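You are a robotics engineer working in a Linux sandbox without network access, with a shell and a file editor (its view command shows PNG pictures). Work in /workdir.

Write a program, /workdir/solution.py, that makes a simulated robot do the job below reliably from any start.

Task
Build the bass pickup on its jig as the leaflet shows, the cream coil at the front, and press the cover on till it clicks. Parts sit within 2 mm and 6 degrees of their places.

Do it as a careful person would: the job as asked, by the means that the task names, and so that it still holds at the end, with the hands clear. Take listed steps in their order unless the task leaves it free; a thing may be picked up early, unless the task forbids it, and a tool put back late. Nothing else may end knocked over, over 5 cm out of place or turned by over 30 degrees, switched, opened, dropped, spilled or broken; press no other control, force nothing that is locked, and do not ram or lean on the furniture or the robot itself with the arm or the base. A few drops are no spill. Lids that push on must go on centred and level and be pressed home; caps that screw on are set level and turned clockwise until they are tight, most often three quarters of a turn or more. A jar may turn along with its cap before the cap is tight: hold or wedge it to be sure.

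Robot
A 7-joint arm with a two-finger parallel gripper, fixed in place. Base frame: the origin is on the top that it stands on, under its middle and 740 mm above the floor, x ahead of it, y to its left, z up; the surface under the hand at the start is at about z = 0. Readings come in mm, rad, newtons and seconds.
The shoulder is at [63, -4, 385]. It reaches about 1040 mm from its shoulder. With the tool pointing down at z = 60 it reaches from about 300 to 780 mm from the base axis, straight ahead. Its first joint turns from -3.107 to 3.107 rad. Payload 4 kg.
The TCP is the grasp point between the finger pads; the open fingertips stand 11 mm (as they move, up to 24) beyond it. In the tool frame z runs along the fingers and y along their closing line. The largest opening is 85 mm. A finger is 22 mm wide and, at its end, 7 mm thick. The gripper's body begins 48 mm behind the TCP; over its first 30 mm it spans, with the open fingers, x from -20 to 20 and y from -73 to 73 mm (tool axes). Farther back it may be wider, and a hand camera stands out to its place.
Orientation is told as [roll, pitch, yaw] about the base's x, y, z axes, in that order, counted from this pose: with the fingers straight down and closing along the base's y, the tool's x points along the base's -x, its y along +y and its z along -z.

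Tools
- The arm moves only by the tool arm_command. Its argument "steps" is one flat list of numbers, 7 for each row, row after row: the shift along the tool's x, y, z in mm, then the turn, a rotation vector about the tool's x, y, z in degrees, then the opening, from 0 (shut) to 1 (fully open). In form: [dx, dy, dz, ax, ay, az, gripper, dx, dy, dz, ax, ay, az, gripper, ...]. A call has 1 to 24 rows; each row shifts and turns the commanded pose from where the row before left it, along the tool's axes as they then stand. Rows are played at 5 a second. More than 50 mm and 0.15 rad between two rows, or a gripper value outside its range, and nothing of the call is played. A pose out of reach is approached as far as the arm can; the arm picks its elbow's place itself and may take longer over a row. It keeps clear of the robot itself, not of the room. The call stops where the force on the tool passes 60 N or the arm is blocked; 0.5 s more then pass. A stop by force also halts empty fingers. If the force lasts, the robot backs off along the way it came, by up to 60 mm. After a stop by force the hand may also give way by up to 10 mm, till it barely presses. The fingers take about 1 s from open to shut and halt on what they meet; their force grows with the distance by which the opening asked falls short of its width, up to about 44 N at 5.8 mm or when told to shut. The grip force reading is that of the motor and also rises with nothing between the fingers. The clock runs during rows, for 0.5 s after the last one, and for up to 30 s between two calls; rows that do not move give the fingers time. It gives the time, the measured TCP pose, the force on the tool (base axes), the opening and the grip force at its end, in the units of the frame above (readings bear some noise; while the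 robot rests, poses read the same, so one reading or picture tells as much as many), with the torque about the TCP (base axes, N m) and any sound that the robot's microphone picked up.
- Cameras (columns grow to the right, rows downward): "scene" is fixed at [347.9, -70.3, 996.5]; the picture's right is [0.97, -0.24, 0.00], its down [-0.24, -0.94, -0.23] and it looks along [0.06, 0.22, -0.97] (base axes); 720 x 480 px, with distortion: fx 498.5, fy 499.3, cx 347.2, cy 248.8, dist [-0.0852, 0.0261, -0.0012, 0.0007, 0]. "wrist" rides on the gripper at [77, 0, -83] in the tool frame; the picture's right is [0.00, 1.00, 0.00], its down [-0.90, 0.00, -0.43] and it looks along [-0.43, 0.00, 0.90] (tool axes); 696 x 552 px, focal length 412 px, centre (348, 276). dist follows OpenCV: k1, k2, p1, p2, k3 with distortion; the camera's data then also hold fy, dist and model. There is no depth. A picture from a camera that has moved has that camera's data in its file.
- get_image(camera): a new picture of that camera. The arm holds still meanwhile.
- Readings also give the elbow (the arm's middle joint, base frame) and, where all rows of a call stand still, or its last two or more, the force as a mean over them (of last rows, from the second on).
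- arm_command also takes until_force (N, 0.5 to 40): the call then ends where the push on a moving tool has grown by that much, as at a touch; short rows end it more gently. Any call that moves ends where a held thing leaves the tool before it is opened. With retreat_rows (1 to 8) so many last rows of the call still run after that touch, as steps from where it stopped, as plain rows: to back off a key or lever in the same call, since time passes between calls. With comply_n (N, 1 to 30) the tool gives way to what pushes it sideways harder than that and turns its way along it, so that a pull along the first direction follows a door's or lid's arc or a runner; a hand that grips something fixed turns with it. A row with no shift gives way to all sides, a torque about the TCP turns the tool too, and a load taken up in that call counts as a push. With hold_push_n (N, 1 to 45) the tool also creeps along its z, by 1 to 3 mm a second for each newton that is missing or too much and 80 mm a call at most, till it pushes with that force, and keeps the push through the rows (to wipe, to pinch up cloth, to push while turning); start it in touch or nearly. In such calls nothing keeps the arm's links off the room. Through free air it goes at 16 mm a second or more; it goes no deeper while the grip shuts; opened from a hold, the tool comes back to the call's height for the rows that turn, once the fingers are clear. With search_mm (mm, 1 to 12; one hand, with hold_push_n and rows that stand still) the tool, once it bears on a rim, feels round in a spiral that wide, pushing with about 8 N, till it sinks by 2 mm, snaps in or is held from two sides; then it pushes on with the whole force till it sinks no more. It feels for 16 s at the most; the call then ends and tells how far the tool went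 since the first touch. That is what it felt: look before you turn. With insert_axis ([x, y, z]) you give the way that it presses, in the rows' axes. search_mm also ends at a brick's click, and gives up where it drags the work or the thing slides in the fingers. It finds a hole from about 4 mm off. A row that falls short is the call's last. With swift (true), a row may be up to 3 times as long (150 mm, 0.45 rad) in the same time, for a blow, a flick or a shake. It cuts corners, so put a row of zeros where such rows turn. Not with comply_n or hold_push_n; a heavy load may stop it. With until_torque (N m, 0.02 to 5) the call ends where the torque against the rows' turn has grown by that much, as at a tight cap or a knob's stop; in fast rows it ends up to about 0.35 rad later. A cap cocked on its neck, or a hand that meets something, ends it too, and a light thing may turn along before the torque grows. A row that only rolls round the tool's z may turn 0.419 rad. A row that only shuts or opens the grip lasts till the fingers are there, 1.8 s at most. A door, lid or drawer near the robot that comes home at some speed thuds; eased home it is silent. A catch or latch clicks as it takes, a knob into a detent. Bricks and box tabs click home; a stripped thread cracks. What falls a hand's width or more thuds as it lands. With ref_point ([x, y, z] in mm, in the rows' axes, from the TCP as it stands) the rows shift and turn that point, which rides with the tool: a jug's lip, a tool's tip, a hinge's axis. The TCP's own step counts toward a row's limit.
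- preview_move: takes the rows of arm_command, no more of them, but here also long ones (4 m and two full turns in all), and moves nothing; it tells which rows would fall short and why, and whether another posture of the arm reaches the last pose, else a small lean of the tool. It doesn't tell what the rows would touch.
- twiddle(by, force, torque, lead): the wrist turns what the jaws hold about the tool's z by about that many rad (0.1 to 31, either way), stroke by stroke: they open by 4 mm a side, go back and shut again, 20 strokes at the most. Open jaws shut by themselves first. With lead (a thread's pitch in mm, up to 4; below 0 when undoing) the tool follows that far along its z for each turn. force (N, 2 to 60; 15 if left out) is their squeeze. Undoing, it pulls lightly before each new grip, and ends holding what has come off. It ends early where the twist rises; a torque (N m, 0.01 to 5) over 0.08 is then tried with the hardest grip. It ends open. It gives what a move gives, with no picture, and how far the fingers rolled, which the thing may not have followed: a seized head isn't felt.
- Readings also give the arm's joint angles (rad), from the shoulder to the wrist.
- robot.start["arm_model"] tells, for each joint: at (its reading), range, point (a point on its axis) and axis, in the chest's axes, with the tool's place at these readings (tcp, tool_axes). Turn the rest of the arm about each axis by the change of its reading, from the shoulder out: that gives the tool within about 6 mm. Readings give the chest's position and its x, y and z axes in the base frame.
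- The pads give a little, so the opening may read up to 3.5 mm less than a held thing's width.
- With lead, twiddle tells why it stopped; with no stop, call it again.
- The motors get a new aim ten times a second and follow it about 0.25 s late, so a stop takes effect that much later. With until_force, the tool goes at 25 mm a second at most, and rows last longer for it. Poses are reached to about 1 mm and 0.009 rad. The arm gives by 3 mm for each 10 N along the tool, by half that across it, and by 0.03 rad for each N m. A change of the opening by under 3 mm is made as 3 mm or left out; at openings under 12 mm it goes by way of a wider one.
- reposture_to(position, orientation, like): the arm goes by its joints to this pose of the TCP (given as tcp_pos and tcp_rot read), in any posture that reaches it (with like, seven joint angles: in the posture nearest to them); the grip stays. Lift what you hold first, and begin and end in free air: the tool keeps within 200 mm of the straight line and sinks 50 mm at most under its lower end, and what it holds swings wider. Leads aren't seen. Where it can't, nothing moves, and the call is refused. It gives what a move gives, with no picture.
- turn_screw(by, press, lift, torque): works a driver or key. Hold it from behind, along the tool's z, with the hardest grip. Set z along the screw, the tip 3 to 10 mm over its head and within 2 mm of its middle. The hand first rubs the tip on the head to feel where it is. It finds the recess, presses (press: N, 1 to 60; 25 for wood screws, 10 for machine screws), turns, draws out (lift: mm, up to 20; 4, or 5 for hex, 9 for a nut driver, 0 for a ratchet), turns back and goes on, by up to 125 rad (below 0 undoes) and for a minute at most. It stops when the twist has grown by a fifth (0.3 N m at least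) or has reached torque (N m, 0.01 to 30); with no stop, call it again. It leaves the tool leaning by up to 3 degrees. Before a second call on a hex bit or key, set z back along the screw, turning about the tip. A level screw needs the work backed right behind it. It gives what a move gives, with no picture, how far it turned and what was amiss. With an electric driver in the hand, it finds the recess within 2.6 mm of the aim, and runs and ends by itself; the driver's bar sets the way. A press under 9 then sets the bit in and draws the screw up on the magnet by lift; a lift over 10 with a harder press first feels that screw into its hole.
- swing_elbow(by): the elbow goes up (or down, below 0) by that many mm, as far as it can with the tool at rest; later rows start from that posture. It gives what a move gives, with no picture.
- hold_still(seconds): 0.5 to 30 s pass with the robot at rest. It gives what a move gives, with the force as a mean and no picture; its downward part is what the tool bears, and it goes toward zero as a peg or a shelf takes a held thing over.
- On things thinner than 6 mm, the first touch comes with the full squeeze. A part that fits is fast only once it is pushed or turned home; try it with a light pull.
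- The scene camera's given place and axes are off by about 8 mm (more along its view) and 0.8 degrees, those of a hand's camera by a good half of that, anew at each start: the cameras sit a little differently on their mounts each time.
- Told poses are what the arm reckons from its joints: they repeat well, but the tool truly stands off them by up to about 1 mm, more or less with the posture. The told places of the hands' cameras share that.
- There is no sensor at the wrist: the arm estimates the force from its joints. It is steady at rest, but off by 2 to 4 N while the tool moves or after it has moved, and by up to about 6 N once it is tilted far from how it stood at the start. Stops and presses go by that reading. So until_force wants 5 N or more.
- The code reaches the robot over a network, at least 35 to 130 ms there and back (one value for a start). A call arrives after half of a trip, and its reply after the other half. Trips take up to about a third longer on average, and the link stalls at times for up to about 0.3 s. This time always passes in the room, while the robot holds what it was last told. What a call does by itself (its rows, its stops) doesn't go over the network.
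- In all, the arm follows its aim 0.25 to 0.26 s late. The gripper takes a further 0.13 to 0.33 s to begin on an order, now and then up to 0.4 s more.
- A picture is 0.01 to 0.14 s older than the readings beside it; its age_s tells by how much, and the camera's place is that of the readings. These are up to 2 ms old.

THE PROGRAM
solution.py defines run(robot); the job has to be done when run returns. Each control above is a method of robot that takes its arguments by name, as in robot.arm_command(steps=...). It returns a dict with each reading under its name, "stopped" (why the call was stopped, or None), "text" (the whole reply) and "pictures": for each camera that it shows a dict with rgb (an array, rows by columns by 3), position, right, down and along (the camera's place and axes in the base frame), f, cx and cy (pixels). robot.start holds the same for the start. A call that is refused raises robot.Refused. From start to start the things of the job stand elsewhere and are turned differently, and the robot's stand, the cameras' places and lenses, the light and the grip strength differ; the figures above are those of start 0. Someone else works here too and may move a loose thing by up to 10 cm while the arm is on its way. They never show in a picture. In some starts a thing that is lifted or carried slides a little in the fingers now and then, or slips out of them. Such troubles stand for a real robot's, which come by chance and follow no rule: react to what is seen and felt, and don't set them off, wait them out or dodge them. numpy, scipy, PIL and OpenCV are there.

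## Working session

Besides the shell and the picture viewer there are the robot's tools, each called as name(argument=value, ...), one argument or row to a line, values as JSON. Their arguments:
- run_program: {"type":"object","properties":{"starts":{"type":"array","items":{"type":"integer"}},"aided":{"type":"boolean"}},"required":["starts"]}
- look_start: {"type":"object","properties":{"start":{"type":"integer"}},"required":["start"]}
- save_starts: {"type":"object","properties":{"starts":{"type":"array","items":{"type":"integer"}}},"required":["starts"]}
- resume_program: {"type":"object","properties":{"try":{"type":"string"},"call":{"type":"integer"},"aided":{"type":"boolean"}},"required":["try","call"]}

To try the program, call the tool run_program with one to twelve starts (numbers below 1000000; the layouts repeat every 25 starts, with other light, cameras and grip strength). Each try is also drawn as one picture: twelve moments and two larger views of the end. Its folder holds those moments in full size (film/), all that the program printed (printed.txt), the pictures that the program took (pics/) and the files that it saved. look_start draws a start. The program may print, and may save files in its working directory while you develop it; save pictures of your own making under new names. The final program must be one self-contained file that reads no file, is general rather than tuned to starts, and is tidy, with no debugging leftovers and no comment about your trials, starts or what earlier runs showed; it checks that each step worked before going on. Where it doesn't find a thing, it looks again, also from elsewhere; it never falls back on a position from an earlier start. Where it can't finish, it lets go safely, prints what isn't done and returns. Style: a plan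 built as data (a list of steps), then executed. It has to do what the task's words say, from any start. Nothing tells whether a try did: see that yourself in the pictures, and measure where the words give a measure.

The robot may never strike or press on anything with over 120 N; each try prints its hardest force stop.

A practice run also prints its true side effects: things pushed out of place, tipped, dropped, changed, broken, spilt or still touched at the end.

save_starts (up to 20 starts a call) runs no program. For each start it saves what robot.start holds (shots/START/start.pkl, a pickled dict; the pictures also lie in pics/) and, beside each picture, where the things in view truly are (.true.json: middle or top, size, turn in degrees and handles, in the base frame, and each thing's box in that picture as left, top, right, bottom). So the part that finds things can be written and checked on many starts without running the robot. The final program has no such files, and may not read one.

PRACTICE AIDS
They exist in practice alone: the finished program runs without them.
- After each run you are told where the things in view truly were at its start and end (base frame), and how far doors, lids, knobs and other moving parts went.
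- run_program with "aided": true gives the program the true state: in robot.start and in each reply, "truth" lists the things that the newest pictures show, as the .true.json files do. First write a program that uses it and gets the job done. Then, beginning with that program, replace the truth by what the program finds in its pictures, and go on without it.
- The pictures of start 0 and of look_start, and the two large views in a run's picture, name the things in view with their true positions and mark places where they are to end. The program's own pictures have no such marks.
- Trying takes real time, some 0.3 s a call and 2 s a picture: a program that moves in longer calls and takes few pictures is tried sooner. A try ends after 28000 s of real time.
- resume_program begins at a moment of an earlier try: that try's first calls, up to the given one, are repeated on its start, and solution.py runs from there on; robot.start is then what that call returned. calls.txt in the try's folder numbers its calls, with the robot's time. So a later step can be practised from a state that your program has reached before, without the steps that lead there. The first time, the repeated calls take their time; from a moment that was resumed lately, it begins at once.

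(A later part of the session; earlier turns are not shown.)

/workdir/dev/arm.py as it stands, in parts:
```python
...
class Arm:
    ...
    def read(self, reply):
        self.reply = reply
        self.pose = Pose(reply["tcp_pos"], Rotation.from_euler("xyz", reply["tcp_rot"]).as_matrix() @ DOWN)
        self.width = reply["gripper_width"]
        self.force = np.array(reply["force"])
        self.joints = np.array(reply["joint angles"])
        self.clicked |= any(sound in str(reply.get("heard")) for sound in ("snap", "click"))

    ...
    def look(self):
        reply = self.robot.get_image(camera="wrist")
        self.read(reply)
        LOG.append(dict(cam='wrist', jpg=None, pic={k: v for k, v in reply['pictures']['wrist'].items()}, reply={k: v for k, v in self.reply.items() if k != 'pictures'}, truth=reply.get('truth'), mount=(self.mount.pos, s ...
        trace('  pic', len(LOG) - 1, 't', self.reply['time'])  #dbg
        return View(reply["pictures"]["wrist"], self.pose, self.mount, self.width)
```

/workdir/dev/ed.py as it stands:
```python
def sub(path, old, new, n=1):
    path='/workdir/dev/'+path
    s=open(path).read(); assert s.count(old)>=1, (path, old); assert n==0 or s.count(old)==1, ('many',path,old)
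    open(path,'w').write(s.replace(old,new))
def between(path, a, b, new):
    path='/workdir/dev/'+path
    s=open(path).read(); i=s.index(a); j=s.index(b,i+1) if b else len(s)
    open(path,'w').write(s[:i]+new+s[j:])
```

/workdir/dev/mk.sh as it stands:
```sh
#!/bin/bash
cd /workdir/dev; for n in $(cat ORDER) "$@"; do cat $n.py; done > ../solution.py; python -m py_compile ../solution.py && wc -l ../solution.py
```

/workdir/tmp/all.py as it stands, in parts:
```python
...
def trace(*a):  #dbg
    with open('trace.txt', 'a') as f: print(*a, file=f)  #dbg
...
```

run_program(
  starts=[1,5,9,11,15,16,17,18,19,20,21,22],
  aided=true,
)

```text
start 1: the program ran to its end; ended at 9 s after 4 calls; force stops 0; side effects: none; picture: runs/020_start1/film.png
truly, at the start (base frame, mm): pickup base plate middle [741.0, -537.0, 20.0], turned -64.0 degrees; ceramic bar middle [569.0, -55.0, 14.0], turned -59.0 degrees; maple spacer middle [540.0, -73.0, 14.0], turned -59.0 degrees; cream coil middle [825.0, -323.0, 6.0], turned -18.0 degrees; maple spacer middle [598.0, -38.0, 14.0], turned -59.0 degrees; black coil middle [745.0, -252.0, 6.0], turned -64.0 degrees; pole piece middle [626.0, -144.0, 12.0], turned -81.0 degrees; pole piece middle [416.0, -265.0, 12.0], turned 110.0 degrees; pole piece middle [460.0, -284.0, 12.0], turned 24.0 degrees; pole piece middle [647.0, -179.0, 12.0], turned -70.0 degrees; pole piece middle [657.0, -224.0, 12.0], turned 115.0 degrees; pole piece middle [538.0, 35.0, 12.0], turned 72.0 degrees; pole piece middle [492.0, -115.0, 12.0], turned -65.0 degrees; pole piece middle [363.0, -131.0, 12.0], turned -11.0 degrees; pickup cover middle [749.0, -380.0, 12.0], turned -57.0 degrees; slotted block middle [569.0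, -55.0, 6.0], turned -59.0 degrees
truly, at the end (base frame, mm): pickup base plate middle [741.0, -537.0, 20.0], turned -64.0 degrees; ceramic bar middle [569.0, -55.0, 14.0], turned -59.0 degrees; maple spacer middle [540.0, -73.0, 14.0], turned -59.0 degrees; cream coil middle [825.0, -323.0, 6.0], turned -18.0 degrees; maple spacer middle [598.0, -38.0, 14.0], turned -59.0 degrees; black coil middle [745.0, -252.0, 6.0], turned -64.0 degrees; pole piece middle [626.0, -144.0, 12.0], turned -81.0 degrees; pole piece middle [416.0, -265.0, 12.0], turned 110.0 degrees; pole piece middle [460.0, -284.0, 12.0], turned 24.0 degrees; pole piece middle [647.0, -179.0, 12.0], turned -70.0 degrees; pole piece middle [657.0, -224.0, 12.0], turned 115.0 degrees; pole piece middle [538.0, 35.0, 12.0], turned 72.0 degrees; pole piece middle [492.0, -115.0, 12.0], turned -65.0 degrees; pole piece middle [363.0, -131.0, 12.0], turned -11.0 degrees; pickup cover middle [749.0, -380.0, 12.0], turned -57.0 degrees; plate block middle [689.0, -473.0, 8.0], turned -31.0 degrees
CRASH

start 5: the program ran to its end; ended at 6 s after 3 calls; force stops 0; side effects: none; picture: runs/020_start5/film.png
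truly, at the start (base frame, mm): pickup base plate middle [118.0, -673.0, 10.0], turned 59.0 degrees; ceramic bar middle [137.0, -480.0, 5.0], turned 71.0 degrees; maple spacer middle [293.0, -239.0, 14.0], turned -90.0 degrees; cream coil middle [358.0, -590.0, 6.0], turned -109.0 degrees; maple spacer middle [361.0, -239.0, 14.0], turned -90.0 degrees; black coil middle [341.0, -362.0, 6.0], turned 73.0 degrees; pole piece middle [40.0, -411.0, 12.0], turned 6.0 degrees; pole piece middle [250.0, -317.0, 12.0], turned 175.0 degrees; pole piece middle [26.0, -314.0, 12.0], turned -37.0 degrees; pole piece middle [157.0, -370.0, 12.0], turned 119.0 degrees; pole piece middle [62.0, -551.0, 12.0], turned 171.0 degrees; pole piece middle [251.0, -533.0, 12.0], turned -177.0 degrees; pole piece middle [104.0, -288.0, 12.0], turned -159.0 degrees; pole piece middle [430.0, -255.0, 12.0], turned 180.0 degrees; pickup cover middle [283.0, -611.0, 12.0], turned -98.0 degrees; slotted block middle [327.0, -239.0, 6.0], turned -90.0 degrees
truly, at the end (base frame, mm): pickup base plate middle [118.0, -673.0, 10.0], turned 59.0 degrees; ceramic bar middle [137.0, -480.0, 5.0], turned 71.0 degrees; maple spacer middle [293.0, -239.0, 14.0], turned -90.0 degrees; cream coil middle [358.0, -590.0, 6.0], turned -109.0 degrees; maple spacer middle [361.0, -239.0, 14.0], turned -90.0 degrees; black coil middle [341.0, -362.0, 6.0], turned 73.0 degrees; pole piece middle [40.0, -411.0, 12.0], turned 6.0 degrees; pole piece middle [250.0, -317.0, 12.0], turned 175.0 degrees; pole piece middle [26.0, -314.0, 12.0], turned -37.0 degrees; pole piece middle [157.0, -370.0, 12.0], turned 119.0 degrees; pole piece middle [62.0, -551.0, 12.0], turned 171.0 degrees; pole piece middle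 [251.0, -533.0, 12.0], turned -177.0 degrees; pole piece middle [104.0, -288.0, 12.0], turned -159.0 degrees; pole piece middle [430.0, -255.0, 12.0], turned 180.0 degrees; pickup cover middle [283.0, -611.0, 12.0], turned -98.0 degrees; leaflet middle [511.0, -530.0, 133.0], turned -87.0 degrees
CRASH

start 9: the program ran to its end; ended at 7 s after 3 calls; force stops 0; side effects: none; picture: runs/020_start9/film.png
truly, at the start (base frame, mm): pickup base plate middle [359.0, 99.0, 10.0], turned 180.0 degrees; ceramic bar middle [317.0, 51.0, 5.0], turned 7.0 degrees; maple spacer middle [134.0, 290.0, 14.0], turned 1.0 degrees; cream coil middle [450.0, 337.0, 6.0], turned -13.0 degrees; maple spacer middle [132.0, 358.0, 14.0], turned 1.0 degrees; black coil middle [365.0, 347.0, 6.0], turned -75.0 degrees; pole piece middle [284.0, 397.0, 12.0], turned 38.0 degrees; pole piece middle [152.0, 325.0, 21.0], turned 65.0 degrees; pole piece middle [302.0, 366.0, 12.0], turned -47.0 degrees; pole piece middle [438.0, 232.0, 12.0], turned 142.0 degrees; pole piece middle [466.0, 385.0, 12.0], turned -102.0 degrees; pole piece middle [138.0, 264.0, 12.0], turned -81.0 degrees; pole piece middle [460.0, 335.0, 12.0], turned -42.0 degrees; pole piece middle [215.0, 327.0, 12.0], turned -135.0 degrees; pickup cover middle [527.0, 241.0, 12.0], turned 0.0 degrees; plate block middle [495.0, 180.0, 8.0], turned 0.0 degrees
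truly, at the end (base frame, mm): pickup base plate middle [359.0, 99.0, 10.0], turned 180.0 degrees; ceramic bar middle [317.0, 51.0, 5.0], turned 7.0 degrees; maple spacer middle [134.0, 290.0, 14.0], turned 1.0 degrees; cream coil middle [450.0, 337.0, 6.0], turned -13.0 degrees; maple spacer middle [132.0, 358.0, 14.0], turned 1.0 degrees; black coil middle [365.0, 347.0, 6.0], turned -75.0 degrees; pole piece middle [284.0, 397.0, 12.0], turned 38.0 degrees; pole piece middle [152.0, 325.0, 21.0], turned 65.0 degrees; pole piece middle [302.0, 366.0, 12.0], turned -47.0 degrees; pole piece middle [438.0, 232.0, 12.0], turned 142.0 degrees; pole piece middle [138.0, 264.0, 12.0], turned -81.0 degrees; pole piece middle [215.0, 327.0, 12.0], turned -135.0 degrees; pickup cover middle [527.0, 241.0, 12.0], turned 0.0 degrees; plate block middle [495.0, 180.0, 8.0], turned 0.0 degrees; leaflet middle [342.0, 530.0, 133.0], turned 2.0 degrees; pole block middle [144.0, 200.0, 8.0], turned 0.0 degrees
CRASH

start 11: the program ran to its end; ended at 7 s after 3 calls; force stops 0; side effects: none; picture: runs/020_start11/film.png
truly, at the start (base frame, mm): pickup base plate middle [621.0, -529.0, 18.0], turned -117.0 degrees; ceramic bar middle [659.0, -133.0, 5.0], turned -128.0 degrees; maple spacer middle [519.0, -115.0, 14.0], turned -45.0 degrees; cream coil middle [857.0, -285.0, 6.0], turned -59.0 degrees; maple spacer middle [567.0, -66.0, 14.0], turned -45.0 degrees; black coil middle [734.0, -189.0, 6.0], turned -166.0 degrees; pole piece middle [684.0, -70.0, 12.0], turned 110.0 degrees; pole piece middle [514.0, -397.0, 12.0], turned -31.0 degrees; pole piece middle [426.0, -359.0, 12.0], turned -108.0 degrees; pole piece middle [471.0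, -115.0, 12.0], turned 126.0 degrees; pole piece middle [618.0, -31.0, 12.0], turned -73.0 degrees; pole piece middle [499.0, -337.0, 12.0], turned -21.0 degrees; pole piece middle [469.0, -272.0, 12.0], turned 145.0 degrees; pole piece middle [337.0, -215.0, 12.0], turned 9.0 degrees; pickup cover middle [753.0, -430.0, 12.0], turned -48.0 degrees; pole block middle [455.0, -173.0, 8.0], turned -45.0 degrees
truly, at the end (base frame, mm): pickup base plate middle [621.0, -529.0, 18.0], turned -117.0 degrees; ceramic bar middle [659.0, -133.0, 5.0], turned -128.0 degrees; maple spacer middle [519.0, -115.0, 14.0], turned -45.0 degrees; cream coil middle [857.0, -285.0, 6.0], turned -59.0 degrees; maple spacer middle [567.0, -66.0, 14.0], turned -45.0 degrees; black coil middle [734.0, -189.0, 6.0], turned -166.0 degrees; pole piece middle [684.0, -70.0, 12.0], turned 110.0 degrees; pole piece middle [514.0, -397.0, 12.0], turned -31.0 degrees; pole piece middle [426.0, -359.0, 12.0], turned -108.0 degrees; pole piece middle [471.0, -115.0, 12.0], turned 126.0 degrees; pole piece middle [618.0, -31.0, 12.0], turned -73.0 degrees; pole piece middle [499.0, -337.0, 12.0], turned -21.0 degrees; pole piece middle [469.0, -272.0, 12.0], turned 145.0 degrees; pole piece middle [337.0, -215.0, 12.0], turned 9.0 degrees; pickup cover middle [753.0, -430.0, 12.0], turned -48.0 degrees; plate block middle [676.0, -481.0, 8.0], turned -67.0 degrees
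CRASH

start 15: the program ran to its end; ended at 9 s after 4 calls; force stops 0; side effects: none; picture: runs/020_start15/film.png
truly, at the start (base frame, mm): pickup base plate middle [477.0, -260.0, 21.0], turned 39.0 degrees; ceramic bar middle [646.0, -123.0, 5.0], turned -43.0 degrees; maple spacer middle [519.0, -109.0, 14.0], turned -41.0 degrees; cream coil middle [785.0, -277.0, 6.0], turned -55.0 degrees; maple spacer middle [564.0, -58.0, 14.0], turned -41.0 degrees; black coil middle [692.0, -222.0, 6.0], turned 130.0 degrees; pole piece middle [284.0, -285.0, 12.0], turned 159.0 degrees; pole piece middle [668.0, -258.0, 12.0], turned 98.0 degrees; pole piece middle [422.0, -340.0, 12.0], turned -7.0 degrees; pole piece middle [494.0, 35.0, 12.0], turned -127.0 degrees; pole piece middle [719.0, -506.0, 12.0], turned 127.0 degrees; pole piece middle [581.0, -379.0, 12.0], turned 78.0 degrees; pole piece middle [371.0, -306.0, 12.0], turned -42.0 degrees; pole piece middle [734.0, -199.0, 12.0], turned -64.0 degrees; pickup cover middle [760.0, -374.0, 12.0], turned -49.0 degrees; leaflet middle [434.0, 278.0, 133.0], turned -45.0 degrees
truly, at the end (base frame, mm): pickup base plate middle [477.0, -260.0, 21.0], turned 39.0 degrees; ceramic bar middle [646.0, -123.0, 5.0], turned -43.0 degrees; maple spacer middle [519.0, -109.0, 14.0], turned -41.0 degrees; cream coil middle [785.0, -277.0, 6.0], turned -55.0 degrees; maple spacer middle [564.0, -58.0, 14.0], turned -41.0 degrees; black coil middle [692.0, -222.0, 6.0], turned 130.0 degrees; pole piece middle [284.0, -285.0, 12.0], turned 159.0 degrees; pole piece middle [668.0, -258.0, 12.0], turned 98.0 degrees; pole piece middle [422.0, -340.0, 12.0], turned -7.0 degrees; pole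 piece middle [494.0, 35.0, 12.0], turned -127.0 degrees; pole piece middle [719.0, -506.0, 12.0], turned 127.0 degrees; pole piece middle [581.0, -379.0, 12.0], turned 78.0 degrees; pole piece middle [371.0, -306.0, 12.0], turned -42.0 degrees; pole piece middle [734.0, -199.0, 12.0], turned -64.0 degrees; pickup cover middle [760.0, -374.0, 12.0], turned -49.0 degrees; plate block middle [689.0, -435.0, 8.0], turned -45.0 degrees
CRASH

start 16: the program ran to its end; ended at 8 s after 3 calls; force stops 0; side effects: none; picture: runs/020_start16/film.png
truly, at the start (base frame, mm): pickup base plate middle [523.0, -327.0, 16.0], turned 159.0 degrees; ceramic bar middle [769.0, -247.0, 5.0], turned 151.0 degrees; maple spacer middle [491.0, -119.0, 14.0], turned -43.0 degrees; cream coil middle [841.0, -328.0, 6.0], turned -169.0 degrees; maple spacer middle [537.0, -69.0, 14.0], turned -43.0 degrees; black coil middle [657.0, -202.0, 6.0], turned 87.0 degrees; pole piece middle [494.0, 30.0, 12.0], turned -22.0 degrees; pole piece middle [718.0, -270.0, 12.0], turned -94.0 degrees; pole piece middle [515.0, 1.0, 12.0], turned 143.0 degrees; pole piece middle [567.0, -167.0, 12.0], turned -27.0 degrees; pole piece middle [446.0, -400.0, 12.0], turned 27.0 degrees; pole piece middle [413.0, -247.0, 12.0], turned -31.0 degrees; pole piece middle [624.0, -128.0, 12.0], turned -108.0 degrees; pole piece middle [616.0, -37.0, 12.0], turned 8.0 degrees; pickup cover middle [737.0, -376.0, 12.0], turned -62.0 degrees; pole block middle [455.0, -173.0, 8.0], turned -45.0 degrees
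truly, at the end (base frame, mm): pickup base plate middle [523.0, -327.0, 16.0], turned 159.0 degrees; ceramic bar middle [769.0, -247.0, 5.0], turned 151.0 degrees; maple spacer middle [491.0, -119.0, 14.0], turned -43.0 degrees; cream coil middle [841.0, -328.0, 6.0], turned -169.0 degrees; maple spacer middle [537.0, -69.0, 14.0], turned -43.0 degrees; black coil middle [657.0, -202.0, 6.0], turned 87.0 degrees; pole piece middle [718.0, -270.0, 12.0], turned -94.0 degrees; pole piece middle [567.0, -167.0, 12.0], turned -27.0 degrees; pole piece middle [446.0, -400.0, 12.0], turned 27.0 degrees; pole piece middle [413.0, -247.0, 12.0], turned -31.0 degrees; pole piece middle [624.0, -128.0, 12.0], turned -108.0 degrees; pole piece middle [616.0, -37.0, 12.0], turned 8.0 degrees; pickup cover middle [737.0, -376.0, 12.0], turned -62.0 degrees; plate block middle [689.0, -435.0, 8.0], turned -45.0 degrees; pole block middle [455.0, -173.0, 8.0], turned -45.0 degrees; slotted block middle [514.0, -94.0, 6.0], turned -43.0 degrees
CRASH

start 17: the program ran to its end; ended at 9 s after 4 calls; force stops 0; side effects: none; picture: runs/020_start17/film.png
truly, at the start (base frame, mm): pickup base plate middle [620.0, -435.0, 10.0], turned -34.0 degrees; ceramic bar middle [626.0, -129.0, 5.0], turned -150.0 degrees; maple spacer middle [519.0, -115.0, 14.0], turned -45.0 degrees; cream coil middle [769.0, -292.0, 6.0], turned 147.0 degrees; maple spacer middle [567.0, -66.0, 14.0], turned -45.0 degrees; black coil middle [677.0, -171.0, 6.0], turned -171.0 degrees; pole piece middle [507.0, -348.0, 12.0], turned -50.0 degrees; pole piece middle [360.0, -301.0, 12.0], turned 44.0 degrees; pole piece middle [443.0, -264.0, 12.0], turned 165.0 degrees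; pole piece middle [533.0, 13.0, 12.0], turned -79.0 degrees; pole piece middle [469.0, -283.0, 12.0], turned -150.0 degrees; pole piece middle [352.0, -253.0, 12.0], turned 160.0 degrees; pole piece middle [554.0, -101.0, 21.0], turned 140.0 degrees; pole piece middle [467.0, -338.0, 12.0], turned -52.0 degrees; pickup cover middle [769.0, -396.0, 12.0], turned -46.0 degrees; leaflet middle [434.0, 278.0, 133.0], turned -45.0 degrees
truly, at the end (base frame, mm): pickup base plate middle [620.0, -435.0, 10.0], turned -34.0 degrees; ceramic bar middle [626.0, -129.0, 5.0], turned -150.0 degrees; maple spacer middle [519.0, -115.0, 14.0], turned -45.0 degrees; cream coil middle [769.0, -292.0, 6.0], turned 147.0 degrees; maple spacer middle [567.0, -66.0, 14.0], turned -45.0 degrees; black coil middle [677.0, -171.0, 6.0], turned -171.0 degrees; pole piece middle [507.0, -348.0, 12.0], turned -50.0 degrees; pole piece middle [360.0, -301.0, 12.0], turned 44.0 degrees; pole piece middle [443.0, -264.0, 12.0], turned 165.0 degrees; pole piece middle [533.0, 13.0, 12.0], turned -79.0 degrees; pole piece middle [469.0, -283.0, 12.0], turned -150.0 degrees; pole piece middle [352.0, -253.0, 12.0], turned 160.0 degrees; pole piece middle [554.0, -101.0, 21.0], turned 140.0 degrees; pole piece middle [467.0, -338.0, 12.0], turned -52.0 degrees; pickup cover middle [769.0, -396.0, 12.0], turned -46.0 degrees; plate block middle [711.0, -449.0, 8.0], turned -54.0 degrees
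CRASH

start 18: the program ran to its end; ended at 9 s after 4 calls; force stops 0; side effects: none; picture: runs/020_start18/film.png
truly, at the start (base frame, mm): pickup base plate middle [689.0, -494.0, 21.0], turned 162.0 degrees; ceramic bar middle [594.0, -173.0, 5.0], turned 155.0 degrees; maple spacer middle [513.0, -118.0, 14.0], turned -44.0 degrees; cream coil middle [787.0, -294.0, 6.0], turned -31.0 degrees; maple spacer middle [561.0, -69.0, 14.0], turned -44.0 degrees; black coil middle [687.0, -228.0, 6.0], turned -42.0 degrees; pole piece middle [676.0, -162.0, 12.0], turned 19.0 degrees; pole piece middle [373.0, -193.0, 12.0], turned 34.0 degrees; pole piece middle [682.0, -249.0, 12.0], turned 83.0 degrees; pole piece middle [713.0, -154.0, 12.0], turned -11.0 degrees; pole piece middle [728.0, -207.0, 12.0], turned 175.0 degrees; pole piece middle [606.0, -432.0, 12.0], turned 117.0 degrees; pole piece middle [436.0, -322.0, 12.0], turned -158.0 degrees; pole piece middle [658.0, -95.0, 12.0], turned -116.0 degrees; pickup cover middle [727.0, -356.0, 12.0], turned -44.0 degrees; thumb screw middle [323.0, -104.0, 20.0], turned -45.0 degrees
truly, at the end (base frame, mm): pickup base plate middle [689.0, -494.0, 21.0], turned 162.0 degrees; ceramic bar middle [594.0, -173.0, 5.0], turned 155.0 degrees; maple spacer middle [513.0, -118.0, 14.0], turned -44.0 degrees; cream coil middle [787.0, -294.0, 6.0], turned -31.0 degrees; maple spacer middle [561.0, -69.0, 14.0], turned -44.0 degrees; black coil middle [687.0, -228.0, 6.0], turned -42.0 degrees; pole piece middle [676.0, -162.0, 12.0], turned 19.0 degrees; pole piece middle [373.0, -193.0, 12.0], turned 34.0 degrees; pole piece middle [682.0, -249.0, 12.0], turned 83.0 degrees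; pole piece middle [713.0, -154.0, 12.0], turned -11.0 degrees; pole piece middle [728.0, -207.0, 12.0], turned 175.0 degrees; pole piece middle [606.0, -432.0, 12.0], turned 117.0 degrees; pole piece middle [436.0, -322.0, 12.0], turned -158.0 degrees; pole piece middle [658.0, -95.0, 12.0], turned -116.0 degrees; pickup cover middle [727.0, -356.0, 12.0], turned -44.0 degrees; plate block middle [703.0, -460.0, 8.0], turned -37.0 degrees
CRASH

start 19: the program ran to its end; ended at 7 s after 3 calls; force stops 0; side effects: none; picture: runs/020_start19/film.png
truly, at the start (base frame, mm): pickup base plate middle [855.0, -357.0, 20.0], turned 111.0 degrees; ceramic bar middle [426.0, -311.0, 5.0], turned -179.0 degrees; maple spacer middle [511.0, -118.0, 14.0], turned -44.0 degrees; cream coil middle [839.0, -310.0, 6.0], turned -65.0 degrees; maple spacer middle [559.0, -70.0, 14.0], turned -44.0 degrees; black coil middle [734.0, -253.0, 6.0], turned -55.0 degrees; pole piece middle [730.0, -174.0, 12.0], turned -44.0 degrees; pole piece middle [483.0, -344.0, 12.0], turned 166.0 degrees; pole piece middle [704.0, -139.0, 12.0], turned 103.0 degrees; pole piece middle [690.0, -190.0, 12.0], turned 64.0 degrees; pole piece middle [358.0, -263.0, 12.0], turned 40.0 degrees; pole piece middle [626.0, -151.0, 12.0], turned -28.0 degrees; pole piece middle [520.0, -365.0, 12.0], turned 163.0 degrees; pole piece middle [650.0, -187.0, 12.0], turned -102.0 degrees; pickup cover middle [745.0, -394.0, 12.0], turned -53.0 degrees
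truly, at the end (base frame, mm): pickup base plate middle [855.0, -357.0, 20.0], turned 111.0 degrees; ceramic bar middle [426.0, -311.0, 5.0], turned -179.0 degrees; maple spacer middle [511.0, -118.0, 14.0], turned -44.0 degrees; cream coil middle [839.0, -310.0, 6.0], turned -65.0 degrees; maple spacer middle [559.0, -70.0, 14.0], turned -44.0 degrees; black coil middle [734.0, -253.0, 6.0], turned -55.0 degrees; pole piece middle [730.0, -174.0, 12.0], turned -44.0 degrees; pole piece middle [483.0, -344.0, 12.0], turned 166.0 degrees; pole piece middle [704.0, -139.0, 12.0], turned 103.0 degrees; pole piece middle [690.0, -190.0, 12.0], turned 64.0 degrees; pole piece middle [358.0, -263.0, 12.0], turned 40.0 degrees; pole piece middle [626.0, -151.0, 12.0], turned -28.0 degrees; pole piece middle [520.0, -365.0, 12.0], turned 163.0 degrees; pole piece middle [650.0, -187.0, 12.0], turned -102.0 degrees; pickup cover middle [745.0, -394.0, 12.0], turned -53.0 degrees; plate block middle [689.0, -435.0, 8.0], turned -45.0 degrees
CRASH

start 20: the program ran to its end; ended at 6 s after 3 calls; force stops 0; side effects: none; picture: runs/020_start20/film.png
truly, at the start (base frame, mm): pickup base plate middle [87.0, -468.0, 10.0], turned -102.0 degrees; ceramic bar middle [352.0, -431.0, 5.0], turned 168.0 degrees; maple spacer middle [264.0, -327.0, 14.0], turned -92.0 degrees; cream coil middle [396.0, -708.0, 6.0], turned -114.0 degrees; maple spacer middle [332.0, -330.0, 14.0], turned -92.0 degrees; black coil middle [319.0, -579.0, 6.0], turned 92.0 degrees; pole piece middle [19.0, -283.0, 12.0], turned 166.0 degrees; pole piece middle [388.0, -314.0, 12.0], turned 78.0 degrees; pole piece middle [393.0, -514.0, 12.0], turned -158.0 degrees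; pole piece middle [96.0, -338.0, 12.0], turned -121.0 degrees; pole piece middle [471.0, -318.0, 12.0], turned -42.0 degrees; pole piece middle [304.0, -623.0, 12.0], turned 65.0 degrees; pole piece middle [390.0, -555.0, 12.0], turned 57.0 degrees; pole piece middle [63.0, -657.0, 12.0], turned 177.0 degrees; pickup cover middle [305.0, -728.0, 12.0], turned -88.0 degrees; pole block middle [200.0, -344.0, 8.0], turned -90.0 degrees
truly, at the end (base frame, mm): pickup base plate middle [87.0, -468.0, 10.0], turned -102.0 degrees; ceramic bar middle [352.0, -431.0, 5.0], turned 168.0 degrees; maple spacer middle [264.0, -327.0, 14.0], turned -92.0 degrees; cream coil middle [396.0, -708.0, 6.0], turned -114.0 degrees; maple spacer middle [332.0, -330.0, 14.0], turned -92.0 degrees; black coil middle [319.0, -579.0, 6.0], turned 92.0 degrees; pole piece middle [19.0, -283.0, 12.0], turned 166.0 degrees; pole piece middle [388.0, -314.0, 12.0], turned 78.0 degrees; pole piece middle [393.0, -514.0, 12.0], turned -158.0 degrees; pole piece middle [96.0, -338.0, 12.0], turned -121.0 degrees; pole piece middle [471.0, -318.0, 12.0], turned -42.0 degrees; pole piece middle [304.0, -623.0, 12.0], turned 65.0 degrees; pole piece middle [390.0, -555.0, 12.0], turned 57.0 degrees; pole piece middle [63.0, -657.0, 12.0], turned 177.0 degrees; pickup cover middle [305.0, -728.0, 12.0], turned -88.0 degrees; plate block middle [180.0, -695.0, 8.0], turned -90.0 degrees
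CRASH

start 21: the program ran to its end; ended at 5 s after 3 calls; force stops 0; side effects: none; picture: runs/020_start21/film.png
truly, at the start (base frame, mm): pickup base plate middle [344.0, 501.0, 21.0], turned 20.0 degrees; ceramic bar middle [133.0, 641.0, 5.0], turned -166.0 degrees; maple spacer middle [-23.0, 382.0, 14.0], turned 46.0 degrees; cream coil middle [248.0, 667.0, 6.0], turned 140.0 degrees; maple spacer middle [-72.0, 429.0, 14.0], turned 46.0 degrees; black coil middle [45.0, 516.0, 6.0], turned 58.0 degrees; pole piece middle [222.0, 380.0, 12.0], turned 132.0 degrees; pole piece middle [191.0, 266.0, 12.0], turned 92.0 degrees; pole piece middle [24.0, 444.0, 12.0], turned 132.0 degrees; pole piece middle [45.0, 580.0, 12.0], turned 75.0 degrees; pole piece middle [185.0, 402.0, 12.0], turned -61.0 degrees; pole piece middle [85.0, 225.0, 12.0], turned -100.0 degrees; pole piece middle [225.0, 326.0, 12.0], turned -94.0 degrees; pole piece middle [-17.0, 338.0, 12.0], turned 33.0 degrees; pickup cover middle [191.0, 588.0, 12.0], turned -145.0 degrees; slotted block middle [-47.0, 406.0, 6.0], turned 46.0 degrees
truly, at the end (base frame, mm): pickup base plate middle [344.0, 501.0, 21.0], turned 20.0 degrees; ceramic bar middle [133.0, 641.0, 5.0], turned -166.0 degrees; maple spacer middle [-23.0, 382.0, 14.0], turned 46.0 degrees; cream coil middle [248.0, 667.0, 6.0], turned 140.0 degrees; maple spacer middle [-72.0, 429.0, 14.0], turned 46.0 degrees; black coil middle [45.0, 516.0, 6.0], turned 58.0 degrees; pole piece middle [222.0, 380.0, 12.0], turned 132.0 degrees; pole piece middle [191.0, 266.0, 12.0], turned 92.0 degrees; pole piece middle [24.0, 444.0, 12.0], turned 132.0 degrees; pole piece middle [45.0, 580.0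, 12.0], turned 75.0 degrees; pole piece middle [185.0, 402.0, 12.0], turned -61.0 degrees; pole piece middle [85.0, 225.0, 12.0], turned -100.0 degrees; pole piece middle [225.0, 326.0, 12.0], turned -94.0 degrees; pole piece middle [-17.0, 338.0, 12.0], turned 33.0 degrees; pickup cover middle [191.0, 588.0, 12.0], turned -145.0 degrees; plate block middle [299.0, 523.0, 8.0], turned 10.0 degrees
CRASH

start 22: the program ran to its end; ended at 9 s after 4 calls; force stops 0; side effects: none; picture: runs/020_start22/film.png
truly, at the start (base frame, mm): pickup base plate middle [535.0, -421.0, 10.0], turned -121.0 degrees; ceramic bar middle [542.0, -120.0, 14.0], turned -45.0 degrees; maple spacer middle [518.0, -144.0, 14.0], turned -45.0 degrees; cream coil middle [849.0, -313.0, 6.0], turned -38.0 degrees; maple spacer middle [567.0, -97.0, 14.0], turned -45.0 degrees; black coil middle [684.0, -221.0, 6.0], turned -42.0 degrees; pole piece middle [495.0, -312.0, 12.0], turned 61.0 degrees; pole piece middle [665.0, -105.0, 12.0], turned 30.0 degrees; pole piece middle [600.0, -50.0, 12.0], turned -19.0 degrees; pole piece middle [654.0, -157.0, 12.0], turned 76.0 degrees; pole piece middle [713.0, -151.0, 12.0], turned 176.0 degrees; pole piece middle [731.0, -320.0, 12.0], turned -132.0 degrees; pole piece middle [604.0, -197.0, 12.0], turned -118.0 degrees; pole piece middle [734.0, -271.0, 12.0], turned -146.0 degrees; pickup cover middle [792.0, -368.0, 12.0], turned 165.0 degrees; leaflet middle [434.0, 278.0, 133.0], turned -45.0 degrees
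truly, at the end (base frame, mm): pickup base plate middle [535.0, -421.0, 10.0], turned -121.0 degrees; ceramic bar middle [542.0, -120.0, 14.0], turned -45.0 degrees; maple spacer middle [518.0, -144.0, 14.0], turned -45.0 degrees; cream coil middle [849.0, -313.0, 6.0], turned -38.0 degrees; maple spacer middle [567.0, -97.0, 14.0], turned -45.0 degrees; black coil middle [684.0, -221.0, 6.0], turned -42.0 degrees; pole piece middle [495.0, -312.0, 12.0], turned 61.0 degrees; pole piece middle [665.0, -105.0, 12.0], turned 30.0 degrees; pole piece middle [600.0, -50.0, 12.0], turned -19.0 degrees; pole piece middle [654.0, -157.0, 12.0], turned 76.0 degrees; pole piece middle [713.0, -151.0, 12.0], turned 176.0 degrees; pole piece middle [731.0, -320.0, 12.0], turned -132.0 degrees; pole piece middle [604.0, -197.0, 12.0], turned -118.0 degrees; pole piece middle [734.0, -271.0, 12.0], turned -146.0 degrees; pickup cover middle [792.0, -368.0, 12.0], turned 165.0 degrees; plate block middle [689.0, -435.0, 8.0], turned -45.0 degrees
CRASH
```

```bash
cd /workdir; tail -8 runs/020_start5/trace.txt; grep -n "get_image" -A3 dev/e*.py dev/base.py dev/core_old.py | head -20
```

```text
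  File "solution.py", line 806, in look
    self.read(reply)
    ~~~~~~~~~^^^^^^^
  File "solution.py", line 754, in read
    self.pose = Pose(reply["tcp_pos"], Rotation.from_euler("xyz", reply["tcp_rot"]).as_matrix() @ DOWN)
                     ~~~~~^^^^^^^^^^^
KeyError: 'tcp_pos'

dev/base.py:39:        o=s.r.get_image(camera=cam); s.log.append({k:v for k,v in o.items()}); return o
dev/base.py-40-    def save(s): pickle.dump(s.log,open('log.pkl','wb'))
--
dev/core_old.py:140:        o = self.robot.get_image(camera=cam)
dev/core_old.py-141-        self.log.append(dict(pic=o['pictures'][cam], cam=cam, reply={k: v for k, v in self.reply.items() if k != 'pictures'}, truth=o.get('truth')))
dev/core_old.py-142-        return o
```

```bash
cd /workdir && python - <<'EOF'
exec(open('/workdir/dev/ed.py').read())
sub('arm.py','''        reply = self.robot.get_image(camera="wrist")
        self.read(reply)
''','''        reply = self.robot.get_image(camera="wrist")
''')
EOF
cat > dev/st.sh <<'EOF'
#!/bin/bash
# st.sh RUNPREFIX : one block per start with the troubles
for d in /workdir/runs/$1*; do f=$d/trace.txt; echo "== $(basename $d) done $(grep -c DONE $f) pecks $(grep -c peck $f) t $(grep DONE $f | tail -1 | awk '{print $(NF-2)}')"
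grep 'SETBACK\|LOST\|Error\|blocked\|astray\|   !\|press\|INJ\|thud' $f | grep -v "held thing left\|arm was stopped" | sed 's/; the commanded pose.*one//; s/SETBACK//; s/  */ /g' | cut -c1-${W:-70} | uniq -c | sed 's/^ *1 //; s/^ *//' | head -${N:-12} | tr '\n' ';'; echo; done
EOF
chmod +x dev/st.sh; dev/mk.sh
```

```text
1515 ../solution.py
```

run_program(
  starts=[9],
  aided=true,
)

```text
start 9: the program ran to its end; ended at 496 s after 264 calls; force stops 0; side effects: none; picture: runs/021_start9/film.png
truly, at the start (base frame, mm): pickup base plate middle [359.0, 99.0, 10.0], turned 180.0 degrees; ceramic bar middle [317.0, 51.0, 5.0], turned 7.0 degrees; maple spacer middle [134.0, 290.0, 14.0], turned 1.0 degrees; cream coil middle [450.0, 337.0, 6.0], turned -13.0 degrees; maple spacer middle [132.0, 358.0, 14.0], turned 1.0 degrees; black coil middle [365.0, 347.0, 6.0], turned -75.0 degrees; pole piece middle [284.0, 397.0, 12.0], turned 38.0 degrees; pole piece middle [152.0, 325.0, 21.0], turned 65.0 degrees; pole piece middle [302.0, 366.0, 12.0], turned -47.0 degrees; pole piece middle [438.0, 232.0, 12.0], turned 142.0 degrees; pole piece middle [466.0, 385.0, 12.0], turned -102.0 degrees; pole piece middle [138.0, 264.0, 12.0], turned -81.0 degrees; pole piece middle [460.0, 335.0, 12.0], turned -42.0 degrees; pole piece middle [215.0, 327.0, 12.0], turned -135.0 degrees; pickup cover middle [527.0, 241.0, 12.0], turned 0.0 degrees; plate block middle [495.0, 180.0, 8.0], turned 0.0 degrees
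truly, at the end (base frame, mm): pickup base plate middle [320.0, 230.0, 36.0], turned -180.0 degrees; ceramic bar middle [321.0, 230.0, 34.0], turned 0.0 degrees; maple spacer middle [320.0, 209.0, 34.0], turned 0.0 degrees; cream coil middle [320.0, 218.0, 45.0], turned 0.0 degrees; black coil middle [320.0, 242.0, 45.0], turned -180.0 degrees; pole piece middle [349.0, 218.0, 41.0], turned 21.0 degrees; pole piece middle [311.0, 242.0, 41.0], turned 14.0 degrees; pole piece middle [311.0, 218.0, 41.0], turned -70.0 degrees; pole piece middle [292.0, 218.0, 41.0], turned 145.0 degrees; pole piece middle [330.0, 242.0, 41.0], turned -124.0 degrees; pole piece middle [292.0, 242.0, 41.0], turned -101.0 degrees; pole piece middle [349.0, 242.0, 41.0], turned -48.0 degrees; pole piece middle [330.0, 218.0, 41.0], turned -156.0 degrees; pickup cover middle [320.0, 230.0, 41.0], turned 0.0 degrees; pole block middle [144.0, 200.0, 8.0], turned 0.0 degrees; slotted block middle [133.0, 324.0, 6.0], turned 1.0 degrees
The pickup is built.
```

```bash
cd /workdir && ls runs | tail -20 && wc -l dev/*.py solution.py && cat dev/tr.sh dev/st.sh dev/mk.sh
```

```text
019_start14
019_start3
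019_start4
019_start5
019_start6
019_start8
019_start9
020_start1
020_start11
020_start15
020_start16
020_start17
020_start18
020_start19
020_start20
020_start21
020_start22
020_start5
020_start9
021_start9
   112 dev/arm.py
    40 dev/base.py
    87 dev/bench.py
    97 dev/core.py
   142 dev/core_old.py
    12 dev/e1.py
    28 dev/e2.py
    24 dev/e3.py
    27 dev/e4.py
    23 dev/e5.py
     8 dev/ed.py
   155 dev/find.py
    85 dev/fit.py
   137 dev/grasp.py
   483 dev/job.py
   100 dev/kin.py
    66 dev/lib.py
    59 dev/meas.py
    13 dev/mont.py
    17 dev/rs.py
    36 dev/s1.py
    50 dev/shapes.py
   142 dev/vis0.py
   156 dev/vis0_old.py
    67 dev/vis1.py
    16 dev/x1.py
  1515 solution.py
  3697 total
#!/bin/bash
# tr.sh RUN [grep -v pattern]
f=/workdir/runs/$1/trace.txt; [ -f $f ] || f=$(ls -d /workdir/runs/$1* | head -1)/trace.txt
grep -v "${KEEP:-  pic\|ckpt\|stock}${2:+\\|$2}" $f | sed 's/; the commanded pose.*one//; s/np.float64//g; s/np.True_//g; s/  */ /g; s/-0\.00/0/g; s/0\.00/0/g' | cut -c1-${W:-170}
#!/bin/bash
# st.sh RUNPREFIX : one block per start with the troubles
for d in /workdir/runs/$1*; do f=$d/trace.txt; echo "== $(basename $d) done $(grep -c DONE $f) pecks $(grep -c peck $f) t $(grep DONE $f | tail -1 | awk '{print $(NF-2)}')"
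grep 'SETBACK\|LOST\|Error\|blocked\|astray\|   !\|press\|INJ\|thud' $f | grep -v "held thing left\|arm was stopped" | sed 's/; the commanded pose.*one//; s/SETBACK//; s/  */ /g' | cut -c1-${W:-70} | uniq -c | sed 's/^ *1 //; s/^ *//' | head -${N:-12} | tr '\n' ';'; echo; done
#!/bin/bash
cd /workdir/dev; for n in $(cat ORDER) "$@"; do cat $n.py; done > ../solution.py; python -m py_compile ../solution.py && wc -l ../solution.py
```

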